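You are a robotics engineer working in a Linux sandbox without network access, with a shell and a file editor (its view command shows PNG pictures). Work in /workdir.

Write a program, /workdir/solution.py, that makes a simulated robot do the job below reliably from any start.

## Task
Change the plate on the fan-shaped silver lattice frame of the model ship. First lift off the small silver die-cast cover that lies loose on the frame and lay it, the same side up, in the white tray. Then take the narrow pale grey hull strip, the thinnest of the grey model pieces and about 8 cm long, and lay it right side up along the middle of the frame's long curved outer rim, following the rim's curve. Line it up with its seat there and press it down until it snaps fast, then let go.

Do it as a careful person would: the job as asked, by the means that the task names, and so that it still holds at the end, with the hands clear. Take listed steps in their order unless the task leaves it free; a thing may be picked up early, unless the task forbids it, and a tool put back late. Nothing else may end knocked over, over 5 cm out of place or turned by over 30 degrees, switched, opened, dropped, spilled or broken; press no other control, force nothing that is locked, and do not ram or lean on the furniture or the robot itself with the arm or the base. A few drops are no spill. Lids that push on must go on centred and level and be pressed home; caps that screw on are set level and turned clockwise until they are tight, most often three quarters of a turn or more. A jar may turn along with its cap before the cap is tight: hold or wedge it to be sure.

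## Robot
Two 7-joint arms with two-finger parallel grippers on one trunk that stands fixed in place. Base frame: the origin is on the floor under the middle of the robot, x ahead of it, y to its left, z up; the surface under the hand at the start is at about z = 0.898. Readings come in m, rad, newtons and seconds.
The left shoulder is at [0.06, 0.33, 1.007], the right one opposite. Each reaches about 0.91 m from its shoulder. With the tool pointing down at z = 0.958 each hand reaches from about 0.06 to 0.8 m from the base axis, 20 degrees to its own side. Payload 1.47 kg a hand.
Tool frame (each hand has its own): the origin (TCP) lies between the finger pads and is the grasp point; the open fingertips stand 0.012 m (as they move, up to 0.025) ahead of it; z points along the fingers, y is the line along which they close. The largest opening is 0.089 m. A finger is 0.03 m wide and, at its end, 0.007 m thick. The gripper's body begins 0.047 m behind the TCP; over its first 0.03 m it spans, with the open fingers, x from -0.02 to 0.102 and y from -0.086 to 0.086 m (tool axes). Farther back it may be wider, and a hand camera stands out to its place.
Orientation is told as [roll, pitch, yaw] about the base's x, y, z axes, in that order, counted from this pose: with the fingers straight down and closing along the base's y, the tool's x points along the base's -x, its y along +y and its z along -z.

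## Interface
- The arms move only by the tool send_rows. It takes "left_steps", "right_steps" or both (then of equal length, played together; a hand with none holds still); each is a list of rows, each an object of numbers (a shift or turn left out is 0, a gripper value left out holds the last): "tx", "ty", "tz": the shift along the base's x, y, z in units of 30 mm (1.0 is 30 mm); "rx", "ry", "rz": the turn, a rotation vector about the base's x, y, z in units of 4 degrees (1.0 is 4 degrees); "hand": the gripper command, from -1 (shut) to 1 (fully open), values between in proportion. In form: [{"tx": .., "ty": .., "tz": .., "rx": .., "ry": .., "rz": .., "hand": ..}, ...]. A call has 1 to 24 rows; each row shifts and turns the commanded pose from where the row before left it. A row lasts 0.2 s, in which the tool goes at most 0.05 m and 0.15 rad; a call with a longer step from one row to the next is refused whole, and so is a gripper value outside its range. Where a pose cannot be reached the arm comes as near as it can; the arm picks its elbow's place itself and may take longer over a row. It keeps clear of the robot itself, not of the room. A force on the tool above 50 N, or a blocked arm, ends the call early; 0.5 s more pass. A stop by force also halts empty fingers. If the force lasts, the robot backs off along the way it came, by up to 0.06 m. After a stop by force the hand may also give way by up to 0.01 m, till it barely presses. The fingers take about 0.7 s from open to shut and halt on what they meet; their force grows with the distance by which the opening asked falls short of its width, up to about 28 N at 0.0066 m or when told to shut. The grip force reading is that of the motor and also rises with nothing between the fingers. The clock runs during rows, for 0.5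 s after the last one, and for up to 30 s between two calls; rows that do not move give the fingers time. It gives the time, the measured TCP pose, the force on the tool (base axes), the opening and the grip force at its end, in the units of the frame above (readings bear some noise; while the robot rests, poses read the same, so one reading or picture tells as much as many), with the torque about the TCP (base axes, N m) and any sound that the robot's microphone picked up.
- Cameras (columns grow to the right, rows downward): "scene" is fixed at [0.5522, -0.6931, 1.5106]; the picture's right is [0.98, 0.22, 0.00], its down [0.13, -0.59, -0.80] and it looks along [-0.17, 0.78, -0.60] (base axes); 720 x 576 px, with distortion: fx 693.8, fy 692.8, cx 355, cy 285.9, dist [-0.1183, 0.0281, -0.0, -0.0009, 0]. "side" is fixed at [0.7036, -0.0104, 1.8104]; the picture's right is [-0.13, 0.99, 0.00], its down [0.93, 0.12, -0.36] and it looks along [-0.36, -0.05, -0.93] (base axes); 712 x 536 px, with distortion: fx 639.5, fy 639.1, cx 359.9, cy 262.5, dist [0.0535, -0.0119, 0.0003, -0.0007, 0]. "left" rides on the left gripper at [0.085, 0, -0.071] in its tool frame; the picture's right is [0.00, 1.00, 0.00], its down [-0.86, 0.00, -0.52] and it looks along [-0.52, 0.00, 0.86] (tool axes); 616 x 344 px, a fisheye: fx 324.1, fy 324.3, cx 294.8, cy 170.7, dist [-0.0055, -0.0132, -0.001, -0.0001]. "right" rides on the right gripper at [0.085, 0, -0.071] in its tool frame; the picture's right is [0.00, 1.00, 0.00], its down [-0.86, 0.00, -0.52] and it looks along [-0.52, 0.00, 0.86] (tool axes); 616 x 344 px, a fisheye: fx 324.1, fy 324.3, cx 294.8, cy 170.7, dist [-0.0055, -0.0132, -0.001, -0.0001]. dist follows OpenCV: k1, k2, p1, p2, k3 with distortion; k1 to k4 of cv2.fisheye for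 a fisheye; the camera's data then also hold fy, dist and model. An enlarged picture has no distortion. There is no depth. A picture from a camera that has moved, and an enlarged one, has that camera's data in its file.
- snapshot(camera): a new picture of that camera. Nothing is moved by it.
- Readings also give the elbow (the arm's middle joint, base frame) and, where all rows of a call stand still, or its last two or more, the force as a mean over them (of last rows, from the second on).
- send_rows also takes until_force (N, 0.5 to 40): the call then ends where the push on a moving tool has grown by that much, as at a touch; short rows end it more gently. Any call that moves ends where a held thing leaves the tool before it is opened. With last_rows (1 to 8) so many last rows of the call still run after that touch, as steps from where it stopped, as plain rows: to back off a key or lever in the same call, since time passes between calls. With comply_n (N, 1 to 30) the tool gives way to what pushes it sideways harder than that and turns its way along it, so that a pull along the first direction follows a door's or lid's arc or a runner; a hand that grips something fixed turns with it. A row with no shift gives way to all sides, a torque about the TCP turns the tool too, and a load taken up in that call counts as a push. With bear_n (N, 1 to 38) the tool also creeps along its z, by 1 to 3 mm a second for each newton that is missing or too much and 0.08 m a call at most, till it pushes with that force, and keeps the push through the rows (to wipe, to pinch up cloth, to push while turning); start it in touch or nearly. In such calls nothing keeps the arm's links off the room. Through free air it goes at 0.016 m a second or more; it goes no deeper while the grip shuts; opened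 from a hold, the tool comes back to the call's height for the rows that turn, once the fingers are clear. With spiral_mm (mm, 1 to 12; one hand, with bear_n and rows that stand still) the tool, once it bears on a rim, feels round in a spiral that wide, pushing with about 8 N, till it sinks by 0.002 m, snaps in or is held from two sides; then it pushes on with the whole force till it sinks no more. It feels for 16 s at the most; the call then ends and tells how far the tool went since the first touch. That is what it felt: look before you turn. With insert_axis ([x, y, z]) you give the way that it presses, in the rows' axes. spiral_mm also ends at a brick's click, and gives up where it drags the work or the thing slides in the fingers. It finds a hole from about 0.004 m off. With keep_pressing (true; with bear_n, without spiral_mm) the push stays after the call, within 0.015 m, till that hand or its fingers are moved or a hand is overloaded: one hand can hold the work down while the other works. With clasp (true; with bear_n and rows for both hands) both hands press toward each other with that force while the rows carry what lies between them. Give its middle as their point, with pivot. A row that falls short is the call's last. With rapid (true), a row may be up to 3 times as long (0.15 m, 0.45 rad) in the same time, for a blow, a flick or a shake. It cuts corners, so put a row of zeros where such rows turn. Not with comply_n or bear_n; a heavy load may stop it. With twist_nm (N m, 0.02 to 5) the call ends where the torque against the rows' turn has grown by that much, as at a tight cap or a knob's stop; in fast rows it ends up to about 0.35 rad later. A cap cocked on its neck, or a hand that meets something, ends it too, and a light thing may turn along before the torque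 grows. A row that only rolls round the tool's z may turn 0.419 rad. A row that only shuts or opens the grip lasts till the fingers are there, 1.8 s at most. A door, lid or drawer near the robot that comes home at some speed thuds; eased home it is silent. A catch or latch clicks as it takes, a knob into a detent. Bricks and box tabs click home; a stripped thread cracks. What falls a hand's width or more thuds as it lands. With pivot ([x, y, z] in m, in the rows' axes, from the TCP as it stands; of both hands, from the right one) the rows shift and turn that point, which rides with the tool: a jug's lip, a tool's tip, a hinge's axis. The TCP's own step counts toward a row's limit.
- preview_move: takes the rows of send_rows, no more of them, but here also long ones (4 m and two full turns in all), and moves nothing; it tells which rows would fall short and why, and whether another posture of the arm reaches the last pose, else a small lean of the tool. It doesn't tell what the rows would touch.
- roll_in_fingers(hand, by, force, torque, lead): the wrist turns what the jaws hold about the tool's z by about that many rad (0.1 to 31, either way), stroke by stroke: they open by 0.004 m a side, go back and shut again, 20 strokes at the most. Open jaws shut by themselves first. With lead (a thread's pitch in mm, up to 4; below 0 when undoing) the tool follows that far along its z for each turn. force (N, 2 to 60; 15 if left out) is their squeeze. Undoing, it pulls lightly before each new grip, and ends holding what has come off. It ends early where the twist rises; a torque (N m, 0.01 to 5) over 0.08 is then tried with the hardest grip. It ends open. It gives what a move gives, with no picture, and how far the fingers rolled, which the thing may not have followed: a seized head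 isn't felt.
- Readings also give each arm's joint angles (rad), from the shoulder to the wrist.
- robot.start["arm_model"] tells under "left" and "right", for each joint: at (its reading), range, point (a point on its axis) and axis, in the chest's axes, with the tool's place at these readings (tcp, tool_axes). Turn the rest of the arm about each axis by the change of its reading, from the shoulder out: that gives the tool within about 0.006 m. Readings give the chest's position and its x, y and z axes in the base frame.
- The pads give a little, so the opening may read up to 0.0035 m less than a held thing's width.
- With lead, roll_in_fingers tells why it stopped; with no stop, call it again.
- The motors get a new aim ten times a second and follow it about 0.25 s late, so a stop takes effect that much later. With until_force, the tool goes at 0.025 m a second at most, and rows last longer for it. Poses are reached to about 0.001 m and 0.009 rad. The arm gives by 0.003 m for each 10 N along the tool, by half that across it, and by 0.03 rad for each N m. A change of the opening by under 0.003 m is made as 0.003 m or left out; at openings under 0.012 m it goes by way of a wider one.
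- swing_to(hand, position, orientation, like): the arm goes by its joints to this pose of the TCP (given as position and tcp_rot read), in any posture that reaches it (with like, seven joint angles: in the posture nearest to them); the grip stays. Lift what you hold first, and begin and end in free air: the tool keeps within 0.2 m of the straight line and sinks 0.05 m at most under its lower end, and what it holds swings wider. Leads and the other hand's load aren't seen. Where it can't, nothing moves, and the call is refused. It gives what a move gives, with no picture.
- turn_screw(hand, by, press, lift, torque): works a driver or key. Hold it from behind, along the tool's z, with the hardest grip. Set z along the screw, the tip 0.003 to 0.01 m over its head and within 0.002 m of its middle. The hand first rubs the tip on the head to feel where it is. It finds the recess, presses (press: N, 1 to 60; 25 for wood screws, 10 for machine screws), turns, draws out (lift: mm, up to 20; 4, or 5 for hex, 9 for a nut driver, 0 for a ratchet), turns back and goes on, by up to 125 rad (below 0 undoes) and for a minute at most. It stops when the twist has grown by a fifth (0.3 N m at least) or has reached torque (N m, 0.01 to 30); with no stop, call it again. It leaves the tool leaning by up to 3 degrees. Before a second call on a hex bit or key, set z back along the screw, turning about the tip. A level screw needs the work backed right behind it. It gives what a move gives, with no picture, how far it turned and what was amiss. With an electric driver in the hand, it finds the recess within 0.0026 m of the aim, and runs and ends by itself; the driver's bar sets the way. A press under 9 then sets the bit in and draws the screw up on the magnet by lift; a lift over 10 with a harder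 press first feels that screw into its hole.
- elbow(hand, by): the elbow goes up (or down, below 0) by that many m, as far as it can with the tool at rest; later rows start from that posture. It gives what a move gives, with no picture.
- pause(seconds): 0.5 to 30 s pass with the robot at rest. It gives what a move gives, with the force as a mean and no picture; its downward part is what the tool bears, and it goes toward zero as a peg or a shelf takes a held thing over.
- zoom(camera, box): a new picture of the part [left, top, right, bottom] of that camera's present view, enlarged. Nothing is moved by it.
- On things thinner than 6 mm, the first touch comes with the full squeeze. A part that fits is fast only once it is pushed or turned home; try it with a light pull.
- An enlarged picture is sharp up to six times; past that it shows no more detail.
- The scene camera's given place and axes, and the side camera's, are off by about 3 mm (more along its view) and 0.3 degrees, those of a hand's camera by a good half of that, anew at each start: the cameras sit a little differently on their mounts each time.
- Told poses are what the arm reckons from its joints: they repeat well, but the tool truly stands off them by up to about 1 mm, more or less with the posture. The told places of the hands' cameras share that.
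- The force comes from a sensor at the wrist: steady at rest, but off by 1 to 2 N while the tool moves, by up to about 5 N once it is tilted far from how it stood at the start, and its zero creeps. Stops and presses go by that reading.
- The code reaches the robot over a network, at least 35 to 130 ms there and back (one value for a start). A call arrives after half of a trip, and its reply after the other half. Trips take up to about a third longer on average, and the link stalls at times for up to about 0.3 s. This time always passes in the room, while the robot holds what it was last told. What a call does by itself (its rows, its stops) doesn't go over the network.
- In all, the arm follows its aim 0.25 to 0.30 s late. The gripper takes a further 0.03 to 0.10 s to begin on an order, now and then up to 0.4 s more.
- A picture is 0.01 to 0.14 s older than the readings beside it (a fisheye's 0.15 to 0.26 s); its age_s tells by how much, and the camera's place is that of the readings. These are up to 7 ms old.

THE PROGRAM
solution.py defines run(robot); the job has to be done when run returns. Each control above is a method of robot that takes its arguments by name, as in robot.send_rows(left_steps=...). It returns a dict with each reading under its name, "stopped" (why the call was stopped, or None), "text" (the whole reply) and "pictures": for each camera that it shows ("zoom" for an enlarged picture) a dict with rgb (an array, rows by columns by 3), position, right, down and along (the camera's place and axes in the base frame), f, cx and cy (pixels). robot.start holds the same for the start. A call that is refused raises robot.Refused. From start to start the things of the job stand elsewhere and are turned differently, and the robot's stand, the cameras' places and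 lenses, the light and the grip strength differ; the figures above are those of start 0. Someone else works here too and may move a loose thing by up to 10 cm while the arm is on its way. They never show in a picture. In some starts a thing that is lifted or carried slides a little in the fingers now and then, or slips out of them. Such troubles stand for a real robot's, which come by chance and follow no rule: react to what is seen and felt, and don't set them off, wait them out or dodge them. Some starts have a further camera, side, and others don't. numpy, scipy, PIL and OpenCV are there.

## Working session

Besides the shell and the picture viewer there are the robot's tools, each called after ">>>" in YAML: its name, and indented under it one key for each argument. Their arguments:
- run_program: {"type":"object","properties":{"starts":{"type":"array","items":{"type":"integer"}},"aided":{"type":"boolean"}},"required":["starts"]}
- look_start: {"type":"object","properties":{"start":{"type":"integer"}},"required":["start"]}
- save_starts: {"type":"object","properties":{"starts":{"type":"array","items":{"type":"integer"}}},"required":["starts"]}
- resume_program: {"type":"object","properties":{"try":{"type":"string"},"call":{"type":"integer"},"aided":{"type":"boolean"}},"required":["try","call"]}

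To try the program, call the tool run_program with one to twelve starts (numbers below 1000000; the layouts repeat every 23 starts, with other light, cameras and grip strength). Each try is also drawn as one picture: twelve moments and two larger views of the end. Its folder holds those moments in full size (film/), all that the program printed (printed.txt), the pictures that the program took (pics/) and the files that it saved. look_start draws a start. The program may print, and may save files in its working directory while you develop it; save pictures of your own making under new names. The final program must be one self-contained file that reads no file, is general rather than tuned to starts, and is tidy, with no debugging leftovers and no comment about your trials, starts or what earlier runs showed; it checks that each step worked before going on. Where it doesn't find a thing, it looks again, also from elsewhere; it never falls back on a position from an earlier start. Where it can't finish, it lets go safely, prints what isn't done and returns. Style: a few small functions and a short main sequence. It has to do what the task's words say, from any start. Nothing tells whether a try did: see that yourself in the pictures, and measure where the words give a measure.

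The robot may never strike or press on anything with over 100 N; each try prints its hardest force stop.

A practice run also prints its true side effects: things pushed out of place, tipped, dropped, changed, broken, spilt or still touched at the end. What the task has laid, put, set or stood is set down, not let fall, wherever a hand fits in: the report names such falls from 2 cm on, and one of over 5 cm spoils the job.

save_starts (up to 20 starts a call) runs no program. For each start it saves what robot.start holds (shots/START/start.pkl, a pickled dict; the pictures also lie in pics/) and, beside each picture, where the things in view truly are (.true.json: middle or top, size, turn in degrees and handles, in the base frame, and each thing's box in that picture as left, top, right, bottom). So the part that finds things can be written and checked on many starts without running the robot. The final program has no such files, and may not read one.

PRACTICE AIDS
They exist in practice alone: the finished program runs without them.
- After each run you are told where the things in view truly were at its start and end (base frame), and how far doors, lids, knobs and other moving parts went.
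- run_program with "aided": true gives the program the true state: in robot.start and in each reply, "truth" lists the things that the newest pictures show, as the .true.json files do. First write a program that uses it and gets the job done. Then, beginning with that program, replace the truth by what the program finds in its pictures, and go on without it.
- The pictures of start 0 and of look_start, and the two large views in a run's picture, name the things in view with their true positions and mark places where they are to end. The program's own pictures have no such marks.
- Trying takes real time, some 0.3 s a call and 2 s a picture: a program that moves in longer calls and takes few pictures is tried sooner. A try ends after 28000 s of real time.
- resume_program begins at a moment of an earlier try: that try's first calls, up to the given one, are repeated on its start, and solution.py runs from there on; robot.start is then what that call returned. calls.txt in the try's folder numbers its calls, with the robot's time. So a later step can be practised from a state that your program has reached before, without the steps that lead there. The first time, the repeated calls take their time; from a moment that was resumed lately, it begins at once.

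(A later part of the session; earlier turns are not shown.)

>>> run_program:
  starts: [2,3,4,9,10,0]
  aided: true

```text
start 2: the program ran to its end; ended at 505 s after 349 calls; force stops 0; side effects: spine strip tipped; picture: runs/093_start2/film.png
truly, at the start (base frame, m): die-cast hull cover middle [0.421, -0.193, 0.912], turned -90.0 degrees; parts tray top [0.67, -0.05, 0.903], turned -90.0 degrees; metal ship frame middle [0.39, -0.192, 0.903], turned -90.0 degrees; narrow hull strip middle [0.399, 0.148, 0.899], turned -90.0 degrees; starboard frame screw middle [0.309, -0.236, 0.913], turned to -0.0 degrees (shut 0.0, open 3240.0); port frame screw middle [0.309, -0.148, 0.913], turned to -0.0 degrees (shut 0.0, open 3240.0); tweezers middle [0.646, 0.08, 0.905], turned -21.0 degrees; tweezers leg middle [0.641, 0.088, 0.905], turned to -0.0 degrees (shut 0.0, open 5.0); phone middle [0.645, 0.243, 0.906], turned -96.0 degrees; parts tray middle [0.67, -0.05, 0.91], turned -90.0 degrees; remote number 9 key middle [0.701, 0.16, 0.917], slid to -0.0 (shut 0.0, open 0.001); measuring cup middle [0.714, 0.11, 0.916], turned -90.0 degrees; remote number 8 key middle [0.704, 0.17, 0.917], slid to -0.0 (shut 0.0, open 0.001); remote number 6 key middle [0.711, 0.157, 0.917], slid to -0.0 (shut 0.0, open 0.001); remote number 7 key middle [0.707, 0.181, 0.917], slid to -0.0 (shut 0.0, open 0.001); remote number 5 key middle [0.714, 0.167, 0.917], slid to -0.0 (shut 0.0, open 0.001)
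truly, at the end (base frame, m): die-cast hull cover middle [0.672, -0.05, 0.909], turned 89.0 degrees; parts tray top [0.67, -0.05, 0.903], turned -90.0 degrees; metal ship frame middle [0.389, -0.193, 0.903], turned -90.0 degrees; narrow hull strip middle [0.451, -0.165, 0.906], turned -108.0 degrees; strip of black tape middle [0.599, -0.211, 0.9], turned -90.0 degrees; port frame screw middle [0.309, -0.148, 0.913], turned to 0.0 degrees (shut 0.0, open 3240.0); nipper handle middle [0.661, -0.227, 0.904], turned to -0.0 degrees (shut 0.0, open 16.0); parts tray middle [0.67, -0.05, 0.91], turned -90.0 degrees; sprue nippers middle [0.707, -0.23, 0.904], turned -106.0 degrees; computer mouse middle [0.661, -0.337, 0.918], turned -78.0 degrees; large deck panel middle [0.765, -0.184, 0.905], turned -18.0 degrees; tweezers middle [0.646, 0.08, 0.905], turned -21.0 degrees; tweezers leg middle [0.641, 0.088, 0.905], turned to -0.0 degrees (shut 0.0, open 5.0); window insert middle [0.649, -0.402, 0.901], turned -19.0 degrees; window insert middle [0.659, -0.403, 0.901], turned -7.0 degrees; window insert middle [0.684, -0.388, 0.901], turned -40.0 degrees
truly, parts that move: starboard frame screw turns from 0 (shut) to 3240 (open) degrees: -0 at the start, -0 to -0 on the way, 0 at the end; port frame screw turns from 0 (shut) to 3240 (open) degrees: -0 at the start, -0 to -0 on the way, 0 at the end; tweezers leg turns from 0 (shut) to 5 (open) degrees: -0 at the start, -0 to -0 on the way, -0 at the end; remote number 9 key slides from 0 (shut) to 1 (open) mm: -0 at the start, -0 to -0 on the way, -0 at the end; remote number 8 key slides from 0 (shut) to 1 (open) mm: -0 at the start, -0 to -0 on the way, -0 at the end; remote number 6 key slides from 0 (shut) to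 1 (open) mm: -0 at the start, -0 to -0 on the way, -0 at the end; remote number 7 key slides from 0 (shut) to 1 (open) mm: -0 at the start, -0 to -0 on the way, -0 at the end; remote number 5 key slides from 0 (shut) to 1 (open) mm: -0 at the start, -0 to -0 on the way, -0 at the end
slips 0 short 0

start 3: the program ran to its end; ended at 544 s after 408 calls; force stops 0; side effects: spine strip tipped; picture: runs/093_start3/film.png
truly, at the start (base frame, m): die-cast hull cover middle [0.511, -0.101, 0.912], turned -90.0 degrees; parts tray top [0.72, -0.05, 0.903], turned -90.0 degrees; metal ship frame middle [0.48, -0.1, 0.903], turned -90.0 degrees; narrow hull strip middle [0.449, 0.148, 0.899], turned -90.0 degrees; strip of black tape middle [0.649, -0.211, 0.9], turned -90.0 degrees; nipper handle middle [0.711, -0.227, 0.904], turned to -0.0 degrees (shut 0.0, open 16.0); parts tray middle [0.72, -0.05, 0.91], turned -90.0 degrees; tweezers middle [0.696, 0.08, 0.905], turned -21.0 degrees; tweezers leg middle [0.691, 0.088, 0.905], turned to -0.0 degrees (shut 0.0, open 5.0)
truly, at the end (base frame, m): die-cast hull cover middle [0.72, -0.053, 0.909], turned 91.0 degrees; parts tray top [0.72, -0.05, 0.903], turned -90.0 degrees; metal ship frame middle [0.479, -0.1, 0.903], turned -90.0 degrees; narrow hull strip middle [0.445, 0.148, 0.899], turned -83.0 degrees; tweezers middle [0.696, 0.08, 0.905], turned -21.0 degrees; tweezers leg middle [0.691, 0.088, 0.905], turned to -0.0 degrees (shut 0.0, open 5.0); phone middle [0.695, 0.243, 0.906], turned -96.0 degrees; cable clip middle [0.657, 0.355, 0.906], turned -62.0 degrees; remote number 9 key middle [0.751, 0.16, 0.917], slid to -0.0 (shut 0.0, open 0.001); remote number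 8 key middle [0.754, 0.17, 0.917], slid to -0.0 (shut 0.0, open 0.001); remote number 7 key middle [0.757, 0.181, 0.917], slid to -0.0 (shut 0.0, open 0.001); remote number 6 key middle [0.761, 0.157, 0.917], slid to -0.0 (shut 0.0, open 0.001); remote number 5 key middle [0.764, 0.167, 0.917], slid to -0.0 (shut 0.0, open 0.001); measuring cup middle [0.764, 0.11, 0.916], turned -90.0 degrees; remote number 4 key middle [0.767, 0.177, 0.917], slid to -0.0 (shut 0.0, open 0.001); remote number 3 key middle [0.771, 0.154, 0.917], slid to -0.0 (shut 0.0, open 0.001)
truly, parts that move: nipper handle turns from 0 (shut) to 16 (open) degrees: -0 at the start, -0 to -0 on the way, -0 at the end; tweezers leg turns from 0 (shut) to 5 (open) degrees: -0 at the start, -0 to -0 on the way, -0 at the end; work light key slides from 0 (shut) to 1 (open) mm: -0 at the start, -0 to -0 on the way, -0 at the end; remote number 9 key slides from 0 (shut) to 1 (open) mm: -0 at the start, -0 to -0 on the way, -0 at the end; port frame screw turns from 0 (shut) to 3240 (open) degrees: -0 at the start, -0 to -0 on the way, 0 at the end; starboard frame screw turns from 0 (shut) to 3240 (open) degrees: -0 at the start, -0 to -0 on the way, 0 at the end; torch button slides from 0 (shut) to 2 (open) mm: -0 at the start, -0 to -0 on the way, -0 at the end; remote number 8 key slides from 0 (shut) to 1 (open) mm: -0 at the start, -0 to -0 on the way, -0 at the end
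slips 6 short 0

start 4: the program ran to its end; ended at 493 s after 343 calls; force stops 0; side effects: spine strip tipped; picture: runs/093_start4/film.png
truly, at the start (base frame, m): die-cast hull cover middle [0.421, -0.161, 0.912], turned -90.0 degrees; parts tray top [0.67, 0.0, 0.903], turned -90.0 degrees; metal ship frame middle [0.39, -0.16, 0.903], turned -90.0 degrees; narrow hull strip middle [0.399, 0.198, 0.899], turned -90.0 degrees; strip of black tape middle [0.599, -0.161, 0.9], turned -90.0 degrees; nipper handle middle [0.661, -0.177, 0.904], turned to -0.0 degrees (shut 0.0, open 16.0); tweezers middle [0.646, 0.13, 0.905], turned -21.0 degrees; tweezers leg middle [0.641, 0.138, 0.905], turned to -0.0 degrees (shut 0.0, open 5.0); computer mouse middle [0.661, -0.287, 0.918], turned -78.0 degrees; parts tray middle [0.67, 0.0, 0.91], turned -90.0 degrees; sprue nippers middle [0.707, -0.18, 0.904], turned -106.0 degrees; phone middle [0.645, 0.293, 0.906], turned -96.0 degrees; remote number 9 key middle [0.701, 0.21, 0.917], slid to -0.0 (shut 0.0, open 0.001); measuring cup middle [0.714, 0.16, 0.916], turned -90.0 degrees; model holder stand middle [0.61, -0.442, 0.93], turned -90.0 degrees; remote number 8 key middle [0.704, 0.22, 0.917], slid to -0.0 (shut 0.0, open 0.001)
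truly, at the end (base frame, m): die-cast hull cover middle [0.667, 0.002, 0.909], turned -92.0 degrees; parts tray top [0.67, 0.0, 0.903], turned -90.0 degrees; metal ship frame middle [0.389, -0.16, 0.903], turned -90.0 degrees; narrow hull strip middle [0.467, -0.164, 0.908], turned -92.0 degrees; strip of black tape middle [0.599, -0.161, 0.9], turned -90.0 degrees; starboard frame screw middle [0.309, -0.204, 0.913], turned to 0.0 degrees (shut 0.0, open 3240.0); port frame screw middle [0.309, -0.116, 0.913], turned to 0.0 degrees (shut 0.0, open 3240.0); nipper handle middle [0.661, -0.177, 0.904], turned to -0.0 degrees (shut 0.0, open 16.0); computer mouse middle [0.661, -0.287, 0.918], turned -78.0 degrees; sprue nippers middle [0.707, -0.18, 0.904], turned -106.0 degrees; parts tray middle [0.67, 0.0, 0.91], turned -90.0 degrees; large deck panel middle [0.765, -0.134, 0.905], turned -18.0 degrees; pink sanding stick middle [0.651, -0.385, 0.902], turned -28.0 degrees; short sanding stick middle [0.677, -0.38, 0.901], turned -33.0 degrees; model holder stand middle [0.61, -0.442, 0.93], turned -90.0 degrees; red board wire middle [0.772, -0.248, 0.906]
truly, parts that move: nipper handle turns from 0 (shut) to 16 (open) degrees: -0 at the start, -0 to -0 on the way, -0 at the end; tweezers leg turns from 0 (shut) to 5 (open) degrees: -0 at the start, -0 to -0 on the way, -0 at the end; remote number 9 key slides from 0 (shut) to 1 (open) mm: -0 at the start, -0 to -0 on the way, -0 at the end; remote number 8 key slides from 0 (shut) to 1 (open) mm: -0 at the start, -0 to -0 on the way, -0 at the end; work light key slides from 0 (shut) to 1 (open) mm: -0 at the start, -0 to -0 on the way, -0 at the end; port frame screw turns from 0 (shut) to 3240 (open)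 degrees: -0 at the start, -0 to -0 on the way, 0 at the end; starboard frame screw turns from 0 (shut) to 3240 (open) degrees: -0 at the start, -0 to -0 on the way, 0 at the end; lamp remote key slides from 0 (shut) to 1 (open) mm: -0 at the start, -0 to -0 on the way, -0 at the end
slips 0 short 0

start 9: the program ran to its end; ended at 655 s after 483 calls; force stops 0; side effects: none; picture: runs/093_start9/film.png
truly, at the start (base frame, m): die-cast hull cover middle [0.48, -0.101, 0.912], turned -90.0 degrees; parts tray top [0.67, -0.05, 0.903], turned -90.0 degrees; metal ship frame middle [0.449, -0.1, 0.903], turned -90.0 degrees; narrow hull strip middle [0.399, 0.148, 0.899], turned -90.0 degrees; tweezers middle [0.646, 0.08, 0.905], turned -21.0 degrees; tweezers leg middle [0.641, 0.088, 0.905], turned to -0.0 degrees (shut 0.0, open 5.0); strip of black tape middle [0.599, -0.211, 0.9], turned -90.0 degrees; phone middle [0.645, 0.243, 0.906], turned -96.0 degrees; cable clip middle [0.607, 0.355, 0.906], turned -62.0 degrees; remote number 9 key middle [0.701, 0.16, 0.917], slid to -0.0 (shut 0.0, open 0.001); remote number 8 key middle [0.704, 0.17, 0.917], slid to -0.0 (shut 0.0, open 0.001); remote number 7 key middle [0.707, 0.181, 0.917], slid to -0.0 (shut 0.0, open 0.001); remote number 6 key middle [0.711, 0.157, 0.917], slid to -0.0 (shut 0.0, open 0.001); remote number 5 key middle [0.714, 0.167, 0.917], slid to -0.0 (shut 0.0, open 0.001); measuring cup middle [0.714, 0.11, 0.916], turned -90.0 degrees; nipper handle middle [0.661, -0.227, 0.904], turned to -0.0 degrees (shut 0.0, open 16.0)
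truly, at the end (base frame, m): die-cast hull cover middle [0.675, -0.052, 0.909], turned 89.0 degrees; parts tray top [0.67, -0.05, 0.903], turned -90.0 degrees; metal ship frame middle [0.452, -0.099, 0.903], turned -91.0 degrees; narrow hull strip middle [0.525, -0.111, 0.906], turned -98.0 degrees; strip of black tape middle [0.599, -0.211, 0.9], turned -90.0 degrees; starboard frame screw middle [0.37, -0.141, 0.913], turned to 0.0 degrees (shut 0.0, open 3240.0); port frame screw middle [0.372, -0.053, 0.913], turned to 0.0 degrees (shut 0.0, open 3240.0); parts tray middle [0.67, -0.05, 0.91], turned -90.0 degrees; nipper handle middle [0.661, -0.227, 0.904], turned to -0.0 degrees (shut 0.0, open 16.0); tweezers middle [0.646, 0.08, 0.905], turned -21.0 degrees; tweezers leg middle [0.641, 0.088, 0.905], turned to -0.0 degrees (shut 0.0, open 5.0); sprue nippers middle [0.707, -0.23, 0.904], turned -106.0 degrees; large deck panel middle [0.765, -0.184, 0.905], turned -18.0 degrees; computer mouse middle [0.661, -0.337, 0.918], turned -78.0 degrees; measuring cup middle [0.714, 0.11, 0.916], turned -90.0 degrees; small screw middle [0.821, -0.12, 0.906], turned 17.0 degrees
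truly, parts that move: tweezers leg turns from 0 (shut) to 5 (open) degrees: -0 at the start, -0 to -0 on the way, -0 at the end; remote number 9 key slides from 0 (shut) to 1 (open) mm: -0 at the start, -0 to -0 on the way, -0 at the end; remote number 8 key slides from 0 (shut) to 1 (open) mm: -0 at the start, -0 to -0 on the way, -0 at the end; remote number 7 key slides from 0 (shut) to 1 (open) mm: -0 at the start, -0 to -0 on the way, -0 at the end; remote number 6 key slides from 0 (shut) to 1 (open) mm: -0 at the start, -0 to -0 on the way, -0 at the end; remote number 5 key slides from 0 (shut) to 1 (open) mm: -0 at the start, -0 to -0 on the way, -0 at the end; nipper handle turns from 0 (shut) to 16 (open) degrees: -0 at the start, -0 to -0 on the way, -0 at the end; work light key slides from 0 (shut) to 1 (open) mm: -0 at the start, -0 to -0 on the way, -0 at the end
slips 2 short 0

start 10: the program ran to its end; ended at 513 s after 346 calls; force stops 0; side effects: spine strip tipped; picture: runs/093_start10/film.png
truly, at the start (base frame, m): die-cast hull cover middle [0.458, -0.051, 0.912], turned -90.0 degrees; parts tray top [0.67, 0.0, 0.903], turned -90.0 degrees; metal ship frame middle [0.427, -0.05, 0.903], turned -90.0 degrees; narrow hull strip middle [0.399, 0.198, 0.899], turned -90.0 degrees; strip of black tape middle [0.599, -0.161, 0.9], turned -90.0 degrees; tweezers middle [0.646, 0.13, 0.905], turned -21.0 degrees; tweezers leg middle [0.641, 0.138, 0.905], turned to -0.0 degrees (shut 0.0, open 5.0); nipper handle middle [0.661, -0.177, 0.904], turned to -0.0 degrees (shut 0.0, open 16.0); phone middle [0.645, 0.293, 0.906], turned -96.0 degrees; parts tray middle [0.67, 0.0, 0.91], turned -90.0 degrees; computer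 mouse middle [0.661, -0.287, 0.918], turned -78.0 degrees; remote number 9 key middle [0.701, 0.211, 0.917], slid to -0.0 (shut 0.0, open 0.001); cable clip middle [0.607, 0.405, 0.906], turned -62.0 degrees; remote number 8 key middle [0.704, 0.221, 0.917], slid to -0.0 (shut 0.0, open 0.001); remote number 7 key middle [0.707, 0.231, 0.917], slid to -0.0 (shut 0.0, open 0.001); sprue nippers middle [0.707, -0.18, 0.904], turned -106.0 degrees
truly, at the end (base frame, m): die-cast hull cover middle [0.668, 0.002, 0.909], turned -93.0 degrees; parts tray top [0.67, 0.0, 0.903], turned -90.0 degrees; metal ship frame middle [0.427, -0.049, 0.903], turned -89.0 degrees; narrow hull strip middle [0.476, -0.034, 0.906], turned -109.0 degrees; strip of black tape middle [0.599, -0.161, 0.9], turned -90.0 degrees; parts tray middle [0.67, 0.0, 0.91], turned -90.0 degrees; nipper handle middle [0.661, -0.177, 0.904], turned to -0.0 degrees (shut 0.0, open 16.0); tweezers middle [0.646, 0.13, 0.905], turned -21.0 degrees; tweezers leg middle [0.641, 0.138, 0.905], turned to -0.0 degrees (shut 0.0, open 5.0); sprue nippers middle [0.707, -0.18, 0.904], turned -106.0 degrees; large deck panel middle [0.765, -0.134, 0.905], turned -18.0 degrees; computer mouse middle [0.661, -0.287, 0.918], turned -78.0 degrees; measuring cup middle [0.714, 0.16, 0.916], turned -90.0 degrees; wooden stick middle [0.723, 0.178, 0.911], turned 141.0 degrees; remote number 9 key middle [0.701, 0.211, 0.917], slid to -0.0 (shut 0.0, open 0.001); long screwdriver middle [0.693, 0.196, 0.904], turned 156.0 degrees
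truly, parts that move: tweezers leg turns from 0 (shut) to 5 (open) degrees: -0 at the start, -0 to -0 on the way, -0 at the end; nipper handle turns from 0 (shut) to 16 (open) degrees: -0 at the start, -0 to -0 on the way, -0 at the end; remote number 9 key slides from 0 (shut) to 1 (open) mm: -0 at the start, -0 to -0 on the way, -0 at the end; remote number 8 key slides from 0 (shut) to 1 (open) mm: -0 at the start, -0 to -0 on the way, -0 at the end; remote number 7 key slides from 0 (shut) to 1 (open) mm: -0 at the start, -0 to -0 on the way, -0 at the end; work light key slides from 0 (shut) to 1 (open) mm: -0 at the start, -0 to -0 on the way, -0 at the end; port frame screw turns from 0 (shut) to 3240 (open) degrees: -0 at the start, -0 to -0 on the way, 0 at the end; starboard frame screw turns from 0 (shut) to 3240 (open) degrees: -0 at the start, -0 to -0 on the way, 0 at the end
slips 0 short 0

start 0: the program ran to its end; ended at 879 s after 654 calls; force stops 1, the hardest at 50 N; side effects: none; picture: runs/093_start0/film.png
truly, at the start (base frame, m): die-cast hull cover middle [0.451, -0.101, 0.912], turned -90.0 degrees; parts tray top [0.62, -0.05, 0.903], turned -90.0 degrees; metal ship frame middle [0.42, -0.1, 0.903], turned -90.0 degrees; narrow hull strip middle [0.349, 0.148, 0.899], turned -90.0 degrees; port frame screw middle [0.339, -0.056, 0.913], turned to -0.0 degrees (shut 0.0, open 3240.0); starboard frame screw middle [0.339, -0.144, 0.913], turned to -0.0 degrees (shut 0.0, open 3240.0); tweezers middle [0.596, 0.08, 0.905], turned -21.0 degrees; tweezers leg middle [0.591, 0.088, 0.905], turned to -0.0 degrees (shut 0.0, open 5.0); phone middle [0.595, 0.243, 0.906], turned -96.0 degrees; remote number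 9 key middle [0.651, 0.16, 0.917], slid to -0.0 (shut 0.0, open 0.001); remote number 8 key middle [0.654, 0.17, 0.917], slid to -0.0 (shut 0.0, open 0.001); strip of black tape middle [0.549, -0.211, 0.9], turned -90.0 degrees; remote number 6 key middle [0.661, 0.157, 0.917], slid to -0.0 (shut 0.0, open 0.001); remote number 7 key middle [0.657, 0.181, 0.917], slid to -0.0 (shut 0.0, open 0.001); measuring cup middle [0.664, 0.11, 0.916], turned -90.0 degrees; remote number 5 key middle [0.664, 0.167, 0.917], slid to -0.0 (shut 0.0, open 0.001)
truly, at the end (base frame, m): die-cast hull cover middle [0.62, -0.05, 0.909], turned 89.0 degrees; parts tray top [0.62, -0.05, 0.903], turned -90.0 degrees; metal ship frame middle [0.4, -0.097, 0.903], turned -93.0 degrees; narrow hull strip middle [0.468, -0.101, 0.907], turned -91.0 degrees; strip of black tape middle [0.549, -0.211, 0.9], turned -90.0 degrees; parts tray middle [0.62, -0.05, 0.91], turned -90.0 degrees; port frame screw middle [0.322, -0.048, 0.913], turned to 0.0 degrees (shut 0.0, open 3240.0); starboard frame screw middle [0.318, -0.137, 0.913], turned to 0.0 degrees (shut 0.0, open 3240.0); nipper handle middle [0.611, -0.227, 0.904], turned to -0.0 degrees (shut 0.0, open 16.0); tweezers middle [0.596, 0.08, 0.905], turned -21.0 degrees; tweezers leg middle [0.591, 0.088, 0.905], turned to -0.0 degrees (shut 0.0, open 5.0); sprue nippers middle [0.657, -0.23, 0.904], turned -106.0 degrees; large deck panel middle [0.715, -0.184, 0.905], turned -18.0 degrees; computer mouse middle [0.611, -0.337, 0.918], turned -78.0 degrees; measuring cup middle [0.664, 0.11, 0.916], turned -90.0 degrees; small screw middle [0.771, -0.12, 0.906], turned 17.0 degrees
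truly, parts that move: port frame screw turns from 0 (shut) to 3240 (open) degrees: -0 at the start, -0 to -0 on the way, 0 at the end; starboard frame screw turns from 0 (shut) to 3240 (open) degrees: -0 at the start, -0 to -0 on the way, 0 at the end; tweezers leg turns from 0 (shut) to 5 (open) degrees: -0 at the start, -0 to -0 on the way, -0 at the end; remote number 9 key slides from 0 (shut) to 1 (open) mm: -0 at the start, -0 to -0 on the way, -0 at the end; remote number 8 key slides from 0 (shut) to 1 (open) mm: -0 at the start, -0 to -0 on the way, -0 at the end; remote number 6 key slides from 0 (shut) to 1 (open) mm: -0 at the start, -0 to -0 on the way, -0 at the end; remote number 7 key slides from 0 (shut) to 1 (open) mm: -0 at the start, -0 to -0 on the way, -0 at the end; remote number 5 key slides from 0 (shut) to 1 (open) mm: -0 at the start, -0 to -0 on the way, -0 at the end
slips 0 short 0
```

```bash
cd /workdir && for d in runs/093_start*; do echo "== $d"; grep -v "^drop" $d/res.txt; done
```

```text
== runs/093_start0
  58 try0 (-20,22,7|-87,169) slope 11 under 20..28 c 27 z9.6 op7.2 up HOME
  97 try0 (-16,-1,10|-87,178) slope 1 under -1..6 c 6 z9.8 op5.9 MISSED
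  113 try1 (-16,-1,10|-81,178) slope 1 under -1..6 c -6 z9.1 op5.9 MISSED
  129 try2 (-17,-7,12|-82,88)  MISSED
  147 try3 (-20,-9,8|-79,16) slope 9 under 3..12 c 18 ROOM frame moved 10
  167 try4 (-20,-9,8|-92,17) slope 8 under 5..13 c 18 z9.6 op9.2 up HOME
  206 try0 (-12,-2,9|-93,12) slope -1 under -1..6 c 3 z10.0 op5.9 MISSED
  222 try1 (-10,-3,9|-91,12) slope -1 under -1..6 c 15 z9.9 op5.9 MISSED
  239 try2 (-10,-2,9|-90,12) slope -1 under -1..6 c -9 ROOM frame moved 16
  259 try3 (-10,-2,9|-91,12) slope -2 under -1..5 c 3 z9.9 op5.9 MISSED
  276 try4 (-10,-3,9|-91,12) slope -1 under -1..6 c 15 z10.0 op6.8 MISSED
  293 try5 (-10,-4,9|-91,12) slope -1 under -1..6 c -33 ROOM frame moved 1
  312 try6 (-13,-5,9|-91,18) slope 10 under 0..8 c -9 z10.2 op9.2 up HOME
  351 try0 (-10,-12,9|-127,16) slope 11 under 7..23 c 27 z10.2 op8.8 up HOME
  390 try0 (-23,-2,9|-93,12) slope 3 under -5..1 c -3 z9.1 op9.2 up HOME
  429 try0 (15,-6,1|-81,178) slope -2 under - c 0 ROOM frame moved 22
  448 try1 (37,-1,1|-81,178) slope -2 under - free 0 z1.8 op6.8 MISSED
  465 try2 (39,-1,1|-79,178) slope -2 under - free 0 z1.6 op6.8 MISSED
  482 try3 (41,0,1|-82,178) slope -2 under - free 0 z1.8 op5.6 MISSED
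  498 try4 (42,0,1|-85,178) slope -2 under - free 0 z1.7 op5.6 MISSED
  515 try5 (43,0,1|-85,178) slope -2 under - free 0 z1.7 op5.2 MISSED
  531 try6 (43,0,1|-86,178) slope -2 under - free 0 z1.7 op5.9 MISSED
  547 try7 (43,0,1|-85,178) slope -2 under - free 0 z1.8 op5.6 MISSED
  563 try8 (42,-1,1|-87,178) slope -2 under - free 0 z1.7 op7.2 up HOME
  601 try0 (-51,39,8|-66,151) slope -1 under -36..0 c -27 z8.6 op5.9 MISSED
  617 try1 (-49,38,8|-64,156) slope -8 under -33..-9 c -15 z8.3 op9.2 up HOME
== runs/093_start10
  60 try0 (-16,15,8|-61,166) slope 7 under 16..36 c 33 z8.8 op8.4 up HOME
  99 try0 (-30,12,9|-90,167) slope 4 under 12..20 free -9 z-0.3 op9.2 up HOME
  137 try0 (-6,-1,11|-91,163) slope -5 under -34..34 c -9 z9.3 op7.6 up HOME
  177 try0 (-20,7,10|-91,166) slope 13 under 5..12 c 18 z9.9 op8.8 up HOME
  215 try0 (-54,88,6|-93,171) slope -2 under -35..36 c -27 z8.9 op6.1 MISSED
  231 try1 (-54,89,6|-93,171) slope 0 under -34..36 c 15 z8.6 op7.1 up HOME
  270 try0 (-14,-6,10|-84,166) slope -12 under -6..0 c -6 z10.5 op8.8 up HOME
  308 try0 (-24,-4,10|-90,178) slope 1 under -4..3 c 0 z8.9 op9.2 up HOME
== runs/093_start2
  71 try0 (-22,56,8|-103,21) slope 12 under 4..35 c 27 z9.2 op9.0 up HOME
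  110 try0 (-19,-17,10|-83,2) slope 2 under 11..19 c 27 z9.4 op8.6 up HOME
  149 try0 (-47,111,6|-117,11) slope 9 under 18..29 c 27 z9.1 op8.6 up HOME
  188 try0 (-23,-2,10|-88,178) slope -1 under -4..3 c -6 z9.2 op9.4 up HOME
  227 try0 (-23,-11,8|-89,168) slope -12 under -12..-4 c -18 z9.2 op9.0 up HOME
  266 try0 (-11,-10,9|-100,166) slope -12 under -36..-3 c -24 z10.4 op9.0 up HOME
  311 try0 (-5,-5,12|-87,177) slope -3 under -35..27 c -21 z9.4 op9.4 up HOME
== runs/093_start3
  66 try0 (-17,1,9|-92,12) slope 1 under -8..-1 c -9 z10.6 op5.6 MISSED
  82 try1 (-15,0,9|-91,12) slope 1 under -8..0 c 3 z9.9 op5.2 MISSED
  98 try2 (-14,0,9|-94,12) slope 1 under -8..0 c -21 ROOM frame moved 0
  117 try3 (-26,1,9|-96,12) slope 1 under -8..0 c -9 z10.4 op0.0 MISSED
  133 try4 (-26,2,9|-97,12) slope 1 under -10..-2 c -21 z8.6 op9.6 up HOME
  172 try0 (-18,10,9|-82,166) slope 10 under 9..18 c 27 z9.5 op8.4 up HOME
  210 try0 (-24,-12,8|-91,168) slope -12 under -14..-6 c -21 z8.6 op8.8 up MISSED
  228 try1 (-51,43,9|-69,150)  MISSED
  246 try2 (-50,43,8|-65,155)  MISSED
  264 try3 (-50,43,8|-65,156) slope -12 under -35..-9 c -27 z8.4 op8.8 up HOME
  335 try0 (-111,147,1|-75,178) slope -1 under - free 0 z-0.5 op8.8 up HOME
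  373 try0 (-72,86,10|-102,176) slope -0 under -33..31 c 6 z8.4 op9.2 up HOME
== runs/093_start4
  65 try0 (-7,-2,12|-94,0) slope -1 under -33..34 c 12 z9.6 op9.7 up HOME
  105 try0 (-4,6,10|-97,2) slope -1 under -35..34 c 0 z8.9 op9.7 up HOME
  144 try0 (-5,-12,10|-104,8) slope 3 under -10..35 c 9 z9.8 op9.0 up HOME
  184 try0 (-18,4,9|-89,19) slope -11 under -11..-4 c -15 z9.3 op9.4 up MISSED
  226 try0 (-40,123,8|-93,14) slope 4 under 1..11 c 18 z8.5 op9.4 up HOME
  265 try0 (-28,49,7|-52,170) slope -8 under -22..36 c -27 z8.4 op8.6 up HOME
  304 try0 (-16,9,9|-93,167) slope 12 under 7..15 c 21 z9.3 op8.6 up HOME
== runs/093_start9
  65 try0 (-23,-11,11|-85,89)  MISSED
  83 try1 (-27,-12,8|-86,16) slope 11 under 6..13 c 21 z8.6 op9.2 up HOME
  126 try0 (-86,95,9|-111,167) slope -9 under -29..-1 c -27 z8.3 op8.5 up HOME
  165 try0 (-41,38,10|-95,176) slope -1 under -28..-19 c -27 z8.4 op0.7 up MISSED
  183 try1 (-108,161,1|-106,0) slope 1 under - free 0 z-0.6 op9.6 up HOME
  221 try0 (-50,68,9|-107,14) slope -12 under -36..-5 c -36 z11.1 op8.5 up MISSED
  262 try0 (-25,31,10|-78,14) slope 1 under -33..34 c 27 z8.4 op8.5 up HOME
  301 try0 (-49,58,10|-107,178) slope -0 under -7..34 c 27 z10.1 op5.9 MISSED
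  317 try1 (-49,58,10|-101,178) slope -1 under -4..36 c 27 z9.9 op5.6 MISSED
  333 try2 (-48,57,10|-96,178) slope -1 under -6..3 c -15 ROOM frame moved 2
  353 try3 (-43,55,10|-124,177) slope -1 under -13..36 c 15 z10.7 op4.8 MISSED
  369 try4 (-43,55,10|-119,177) slope -1 under -12..35 c 3 z10.6 op6.7 MISSED
  386 try5 (-46,54,10|-125,177) slope -1 under -13..32 c -27 ROOM frame moved 0
  405 try6 (-45,54,10|-96,177) slope -2 under -9..0 c -9 z8.5 op8.9 up MISSED
  445 try0 (-21,-15,8|-84,169) slope -7 under -16..-8 c -24 z8.5 op8.9 up HOME
```

```bash
cd /workdir && ls && cat build.sh && wc -l src/*.py && cat src/c_task.py
```

```text
__pycache__
build.sh
dev
m0.png
m1.png
mont.py
pics
runs
shots
solution.py
src
src_v1
src_v2
src_v3
src_v4
src_v5
src_v6
src_v7
src_v8
src_v9
src_v9b
start0
summ.py
t.py
#!/bin/sh
cd /workdir
cat src/a_vision.py src/b_arm.py src/c_task.py > src/main.py
if [ "$1" = final ]; then cp src/main.py solution.py; else cat src/main.py dev/tail.py $1 > solution.py; fi
python3 -m py_compile solution.py && wc -l solution.py
  291 src/a_vision.py
  223 src/b_arm.py
  398 src/c_task.py
  912 src/main.py
 1824 total


# ---------------------------------------------------------------- the cover

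def spot_cover(bench, arm, tray, place, height, aside=(0, 0)):
    """Looks down on a place from this height. Returns the cover's pose near it, or None."""
    arm.hover(shifted(*aside) @ place, height)
    return find_cover(bench.look(arm.side), bench.confirm(arm.side, TRAY, tray)[0], place)


def locate_cover(bench, arm, tray, place):
    """Looks for the cover from over a place and, failing that, from round about it."""
    arm.rise(TABLE_Z + 0.085)
    arm.open(FULL_OPENING)
    for aside in ((0, 0), (0.08, 0), (-0.08, 0), (0, 0.08), (0, -0.08)):
        cover = spot_cover(bench, arm, tray, place, 0.16, aside)
        if cover is not None:
            return cover
    raise Unfinished("the cover is nowhere to be seen")


def lies_in_tray(cover, tray):
    ends = np.array([(cover @ shifted(y=end))[:3, 3] for end in (-40 * MM, 40 * MM)])
    return inside_tray(tray, ends).min() > 6 * MM


def pick_cover(bench, arm, tray, cover):
    """Checks the cover's place from close by and grips it by its long sides, over the frame's bars if that will do.

    If it lies on the table so near the frame that a finger can't get down, it is drawn away for the next attempt.
    """
    arm.open(42 * MM)
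    cover = spot_cover(bench, arm, tray, arm.grip_pose(cover), 0.09)
    if cover is None:
        raise Missed
    hand = arm.leaning(at_height(arm.grip_pose(cover), TABLE_Z + TRAY.height + FINGER_LENGTH + 4 * MM))
    arm.move(at_height(hand, hand[2, 3] + 20 * MM))
    for floor in (FRAME.height, -10 * MM):
        arm.touch_down(hand, tips_z=TABLE_Z + floor)
        arm.rise(arm.z + 3.5 * MM)
        if arm.grip(COVER_WIDTH, 7 * MM):
            return
        arm.open(42 * MM)
    if FRAME.height < arm.tips[2] - TABLE_Z < TRAY.height:
        arm.drag(cover, (tray - cover)[:3, 3])
    raise Missed


def lay_in_tray(bench, arm, tray):
    """Carries the cover low up to the tray, takes it over the wall end first and sets it on the floor.

    If the tray has gone meanwhile, it puts the cover back.
    """
    low, high, way = arm.z + 14 * MM, max(arm.z + 25 * MM, OVER_TRAY_Z), (arm.pose - tray)[:3, 3]
    clear = (TRAY.polygons[0].max(axis=0) + 54 * MM) / np.abs(way[:2] @ tray[:2, :2])
    end_first = arm.grip_pose(tray if clear.argmin() else tray @ QUARTER_TURN)
    if clear.min() < 1:
        arm.rise(low, 7 * MM)
        arm.move(arm.leaning(at_height(shifted(*way * clear.min()) @ end_first, low)), 20 * MM)
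    arm.rise(high, 8 * MM)
    arm.move(arm.leaning(at_height(end_first, high)), 25 * MM)
    tray, there = bench.confirm(arm.side, TRAY, tray)
    if not there:
        return arm.set_down(arm.taken_at)
    arm.touch_down(arm.leaning(at_height(arm.grip_pose(tray), high)), 40 * MM)
    arm.let_go()


def move_cover(bench):
    place = bench.locate(FRAME) @ shifted(x=-0.07)
    for _ in range(12):
        tray = bench.locate(TRAY)
        arm = bench.nearer_arm(place, tray)
        cover = locate_cover(bench, arm, tray, arm.grip_pose(place))
        if lies_in_tray(cover, tray):
            return
        try:
            pick_cover(bench, arm, tray, cover)
            lay_in_tray(bench, arm, tray)
        except Missed:
            arm.let_go()
        place = arm.pose @ QUARTER_TURN
    raise Unfinished("it kept getting away from the fingers")


# ---------------------------------------------------------------- the strip

def spot_strip(bench, camera, place, reach, margin=0.0):
    """Takes a closer look round a place. Returns the strip's pose and outline within reach of it, or None."""
    for view, needed in strip_views(bench.zoom(camera, place)):
        found, score = best(((pose, shape), score) for shape in (STRIP, UPTURNED)
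                            for pose, score in candidates(view, shape, place[:2, 3], 0.075, tilt=0.1)
                            if distance(pose, place) < reach)
        if score > needed + margin:
            return found
    return None


def seen_from(strip, frame, points=FRAME.points):
    """Points of the frame (by default, along its bars' edges), across and along the strip from its middle."""
    return (points @ frame[:3, :3].T + frame[:3, 3] - (strip @ MIDDLE)[:3, 3]) @ level(strip)[:3, :2]


def supports(strip, frame):
    """The places along the strip at which it rests on the frame."""
    return [along for across, along in seen_from(strip, frame) if abs(across) < 3 * MM and abs(along) < 37 * MM]


def gap(points, across, along):
    """How near these points come, across or along the strip, to a place."""
    return np.abs(points - (across, along)).max(axis=1).min()


def search_table(bench, last):
    """The strip's pose if it lies alone on the bare table, or None.

    Standing on its edge it can't be told by its outline; then it will do that two cameras show a line there.
    """
    lines = sorted(((line, camera) for camera in bench.cameras for line in lone_lines(bench.look(camera))),
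                   key=lambda pair: distance(pair[0], last))
    for line, camera in lines:
        if found := spot_strip(bench, camera, line, 25 * MM, margin=0.1):
            return found[0]
    return next((a for a, _ in lines if sum(distance(a, b) < 20 * MM for b, _ in lines) > 1), None)


def search_frame(bench, frame, last):
    """The strip's pose if it lies on or by the frame, or None. Far from its last place it has to show more clearly."""
    for centre, radius, margin in ((last, 0.15, 0.0), (frame @ shifted(x=-0.08), 0.22, 0.1)):
        places = [(needed - score, place, camera) for camera in bench.cameras
                  for view, needed in strip_views(bench.look(camera))
                  for place, score in candidates(view, STRIP, centre[:2, 3], radius)
                  if np.any(np.all(np.abs(seen_from(place, frame)) < (40 * MM, 70 * MM), axis=1))]
        for _, place, camera in sorted(places, key=lambda entry: entry[0])[:6]:
            if found := spot_strip(bench, camera, place, 50 * MM, margin):
                return found[0]
    return None


def search_strip(bench, frame, last):
    """Searches the bare table and the frame only, so that no hand is led among the other things."""
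    strip = search_table(bench, last)
    return search_frame(bench, frame, last) if strip is None else strip


def topple(arm, strip, frame):
    """Fells the strip if it stands on its edge: the shut fingertips brush across it, over any bars in their way."""
    bars = seen_from(strip, frame)
    inward = np.sign(bars[:, 0].mean()) * MM
    low = 6 if gap(bars, -8 * inward, 0) > 23 * MM else 13
    arm.open(0)
    for aside, height in ((-22, 30), (-22, low), (6, low), (6, 60)):
        hand = arm.grip_pose(level(strip) @ shifted(x=aside * inward))
        arm.move(at_height(hand, TABLE_Z + FINGER_LENGTH + height * MM), 8 * MM)


def find_again(bench, arm, frame, home):
    """Finds the strip after a hand left it.

    Out of sight, it may hang from a fingertip or stand on its edge, so the fingers dab the table and brush its place.
    """
    last = arm.pose @ QUARTER_TURN
    if (strip := search_strip(bench, frame, last)) is not None:
        return strip
    arm.open(24 * MM)
    with suppress(Missed):
        arm.touch_down(at_height(arm.grip_pose(home), TABLE_Z + FINGER_LENGTH + 25 * MM), 20 * MM)
    arm.let_go()
    frame = bench.locate(FRAME)
    topple(arm, last, frame)
    return bench.locate(STRIP, lambda: search_strip(bench, frame, last))


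def inspect_strip(bench, arm, strip, frame):
    """Checks the strip's place from close by. Returns its pose, its outline and the frame's pose."""
    hand = arm.grip_pose(strip, yaw_of(frame) - yaw_of(strip))
    arm.open(24 * MM)
    for height in (0.058, 0.11):
        arm.hover(hand, height)
        if found := spot_strip(bench, arm.side, strip, 25 * MM):
            return *found, bench.confirm(arm.side, FRAME, frame)[0]
    topple(arm, strip, frame)
    raise Missed


def free_spots(strip, frame, aside=0.0):
    """The places along the strip at which the fingers can get down between the bars, if it lay so far aside."""
    bars, room = seen_from(strip, frame), 19.5 * MM if supports(strip, frame) else 26 * MM
    return [along for along in np.arange(-24, 25, 3) * MM if gap(bars, aside, along) > room]


def grip_spot(strip, frame, tried):
    """Where along the strip to grip it: at the free place nearest to its middle, if there is one.

    Else where it is raised and the fingers can stand on plain bars beside it, but not where they have missed it.
    """
    raised = [along for along in supports(strip, frame) if along * strip[2, 1] > -1 * MM] or [0]

    def under_fingers(points, along, margin):
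        offsets = np.abs(np.abs(seen_from(strip, frame, points) - (0, along)) - (13 * MM, 0))
        return np.all(offsets - margin < (3.5 * MM, 15 * MM), axis=1).any()

    def cost(along):
        faults = (under_fingers(BOSSES, along, 4 * MM), not under_fingers(FRAME.points, along, -1.5 * MM),
                  np.abs(raised - along).min() > 14 * MM, sum(abs(along - old) < 10 * MM for old in tried))
        return abs(along - np.clip(2 * np.median(raised), -27 * MM, 27 * MM)) + np.dot(faults, (30, 40, 40, 35)) * MM

    return min(free_spots(strip, frame), key=abs, default=min(np.arange(-36, 37, 3) * MM, key=cost))


def straddle(arm, strip, frame, along):
    """Lowers the fingers on either side of a place along the strip, as far as they go."""
    hand = arm.grip_pose(strip @ MIDDLE @ shifted(y=along), yaw_of(frame) - yaw_of(strip))
    arm.open(19 * MM)
    arm.touch_down(at_height(hand, TABLE_Z + FINGER_LENGTH + 20 * MM))
    arm.send([{"tz": -0.6 * MM / 0.03}])


def pick_strip(arm, strip, frame, along):
    """Grips the strip by its long edges and raises it a little. Tells whether it is held level and by its middle."""
    unloaded = arm.load
    straddle(arm, strip, frame, along)
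    if not arm.grip(STRIP_WIDTH, 3.7 * MM):
        raise Missed
    deep = arm.tips[2] < TABLE_Z + 2 * MM and arm.opening > STRIP_WIDTH - 2 * MM
    arm.rise(arm.z + 19 * MM, 4 * MM)
    if arm.load > unloaded + 1.7:       # the frame comes up with it
        arm.set_down(arm.taken_at)
        raise Missed
    return deep and along == 0 and not supports(strip, frame)


def make_room(arm, strip, frame, along):
    """Shoves the strip over the bars to the middle of a cell or, if it lies on the table, slides the frame away."""
    if supports(strip, frame):
        aside = min((x for x in np.arange(-27, 28, 3) * MM if free_spots(strip, frame, x)), default=9 * MM,
                    key=lambda x: abs(x) + 0.3 * x * strip[:3, 0] @ frame[:3, 0])
        aside += np.sign(aside) * 7 * MM
        straddle(arm, strip, frame, along)
    else:
        spoke = arm.grip_pose(frame @ shifted(x=-82 * MM) @ QUARTER_TURN)
        arm.open(19 * MM)
        arm.touch_down(at_height(spoke, TABLE_Z + FINGER_LENGTH + 30 * MM), 20 * MM, TABLE_Z + 3 * MM)
        aside = np.sign(min(seen_from(strip, frame), key=np.linalg.norm)[0]) * 22 * MM
        if not arm.grip(7.5 * MM, 3.7 * MM):
            raise Missed
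    arm.move(shifted(*aside * level(strip)[:3, 0]) @ arm.pose, 2 * MM)
    arm.let_go()


def pitched(place, along, height, degrees):
    """The hand's pose, pitched with its camera up, with the fingers' lower corner so many mm along and over a place."""
    corner = at_height(place, TABLE_Z + height * MM) @ shifted(x=along * MM)
    return corner @ turned((0, np.radians(degrees), 0)) @ shifted(x=-15 * MM, z=FINGER_LENGTH)


def prop_on_spoke(arm, frame, side, held):
    """Props the upturned strip on the frame's outermost spoke on one side, its pointed end jutting out and up.

    Returns its place, with x pointing to that end.
    """
    between = frame @ shifted(x=-RADII[-1] * MM) @ turned((0, 0, side * np.radians(22.5))) @ shifted(x=180 * MM)
    rest = level(between @ turned((0, 0, side * np.pi / 2)) @ shifted(x=14 * MM))
    arm.set_down(pose_at(rest[:3, 3], yaw_of(rest) - np.pi / 2 - yaw_of(held)))
    return rest


def turn_over(arm, rest, place):
    """Takes the resting strip deep between the fingers, swings it end over end and draws it flat at a place."""
    arm.park()
    arm.open(20 * MM)
    arm.move(pitched(rest, 22, 60, 66))
    arm.move(pitched(rest, 22, 5, 66), 8 * MM)
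    if not arm.grip(8.5 * MM, 3 * MM):
        raise Missed
    arm.move(pitched(rest, 22, 15, 66), 4 * MM)
    arm.move(pitched(place, 30, 15, 66), 20 * MM)
    swing = [(30, 15 - a / 7 + 64 * np.sin(np.radians(a)), 66 - a) for a in range(8, 113, 8)]
    draw = [*np.linspace(swing[-1], (-25, 24, -28), 9)[1:], (-27, 21, -28), (-30, 17, -28)]
    arm.follow([pitched(place, *way) for way in swing + draw])
    arm.let_go()


def sight_seat(bench, arm, frame, held):
    """Holds the strip over a dark cell beside its seat, and measures it and the seat's holes in one picture.

    Returns the frame's pose and the hand's pose that puts the pegs over the holes, or None twice.
    """
    for _ in range(4):
        view = level(frame @ shifted(x=-26 * MM) @ SEAT @ np.linalg.inv(held))
        arm.move(at_height(view, CARRY_Z), 20 * MM)
        seen, there = bench.confirm(arm.side, FRAME, frame)
        if there and distance(seen, frame) < 6 * MM:
            picture = bench.zoom(arm.side, arm.pose @ held)
            holes, holes_share = fit(picture, HOLES, level(seen) @ SEAT, 2 * MM, lift=2 * MM)
            over_holes = arm.z - arm.taken_at[2, 3] + STRIP.height - HOLES.height
            strip, strip_share = fit(picture, STRIP, at_height(arm.pose @ held, holes[2, 3] + over_holes), 6 * MM)
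            if holes_share > 0.6 and strip_share > 0.4:
                return seen, level(holes @ np.linalg.inv(strip) @ arm.pose)
        frame = seen if there else bench.search(FRAME)
        if frame is None:
            break
    return None, None


def strip_on_seat(bench, arm, frame):
    """Whether the hand's camera shows the strip lying where its seat is."""
    frame, _ = fit(bench.look(arm.side), FRAME, frame, 12 * MM, lift=2 * MM, tilt=0.005)
    seat = frame @ SEAT @ shifted(z=1.5 * MM)
    strip, share = fit(bench.zoom(arm.side, seat), STRIP, seat, 2 * MM)
    return share > 0.3 and distance(strip, seat) < 3 * MM


def work_in(arm):
    """Presses ever harder till it snaps, easing the work to and fro so that the pegs find the holes' middle."""
    touched, inward = arm.tips, (arm.shoulder - arm.pose[:3, 3])[:2] / arm.stretch(arm.pose)
    for force in (12, 18, 25, 32):
        for way in (inward, -inward):
            tx, ty = way * 1.2 * MM / 0.03
            for _ in range(force // 2):
                if arm.send([{"tx": tx, "ty": ty}, {}, {}], bear_n=force) or arm.snapped:
                    return
                if (arm.tips - touched)[:2] @ way > 1 * MM:
                    break


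def press_home(arm, above):
    """Presses on the strip with the shut fingertips, and clears the camera's view again."""
    arm.open(0)
    arm.touch_down(above, 15 * MM, TABLE_Z + 5 * MM)
    work_in(arm)
    arm.rise(TABLE_Z + 0.085)
    arm.open(24 * MM)


def seat_strip(bench, arm, frame, held):
    """Lays the held strip with its pegs in their holes and presses it home. Tells whether it sits fast."""
    frame, goal = sight_seat(bench, arm, frame, held)
    if goal is None:
        arm.set_down(arm.taken_at)
        return False
    above = at_height(goal, arm.taken_at[2, 3] + HOLES.height + 6 * MM)
    arm.touch_down(above, tips_z=TABLE_Z + 5 * MM)
    arm.let_go()
    presses = 0
    while (in_place := strip_on_seat(bench, arm, frame)) and not arm.snapped and presses < 4:
        press_home(arm, above)
        presses += 1
    return in_place and arm.snapped


def mount_strip(bench):
    """Each round takes the strip as it lies: back from the frame to the table, over if upturned, else to its seat."""
    frame = first_frame = bench.locate(FRAME)
    arm, tried = None, []
    strip = home = bench.locate(STRIP, lambda: search_strip(bench, frame, frame))
    for _ in range(40):
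        if arm:
            strip, frame = find_again(bench, arm, frame, home), bench.locate(FRAME)
        arm = bench.nearer_arm(strip, frame, home)
        try:
            strip, shape, beside = inspect_strip(bench, arm, strip, frame)
            tried.append(grip_spot(strip, beside, tried))
            stuck = not free_spots(strip, beside) and (len(tried) % 3 == 0 or not supports(strip, beside))
            if stuck and distance(frame, first_frame) < 24 * MM:
                make_room(arm, strip, beside, tried[-1])
                continue
            square = pick_strip(arm, strip, beside, tried[-1])
            tried, held = [], np.linalg.inv(arm.taken_at) @ level(strip)
            if not square:
                arm.set_down(arm.grip_pose(home))
            elif shape is UPTURNED:
                side = np.sign((home - frame)[:3, 3] @ frame[:3, 1])
                rest = prop_on_spoke(arm, frame, side, held)
                arm = bench.nearer_arm(home)
                turn_over(arm, rest, pose_at(home[:3, 3], yaw_of(frame) + side * np.pi / 2))
            elif seat_strip(bench, arm, frame, held):
                return
        except Missed:
            arm.let_go()
            arm.open(FULL_OPENING)
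            arm.hover(level(arm.pose), 0.12)
        if arm.snapped:
            break
    raise Unfinished("it is not seen to sit fast in its seat")


def run(robot):
    bench = Bench(robot)
    steps = [(move_cover, "laying the cover in the tray"), (mount_strip, "snapping the strip onto the rim")]
    try:
        while steps:
            steps[0][0](bench)
            steps.pop(0)
    except (Unfinished, robot.Refused) as trouble:
        print(f"Not done: {' and '.join(name for _, name in steps)} ({trouble}).")
    for arm in bench.arms:
        arm.park()
```

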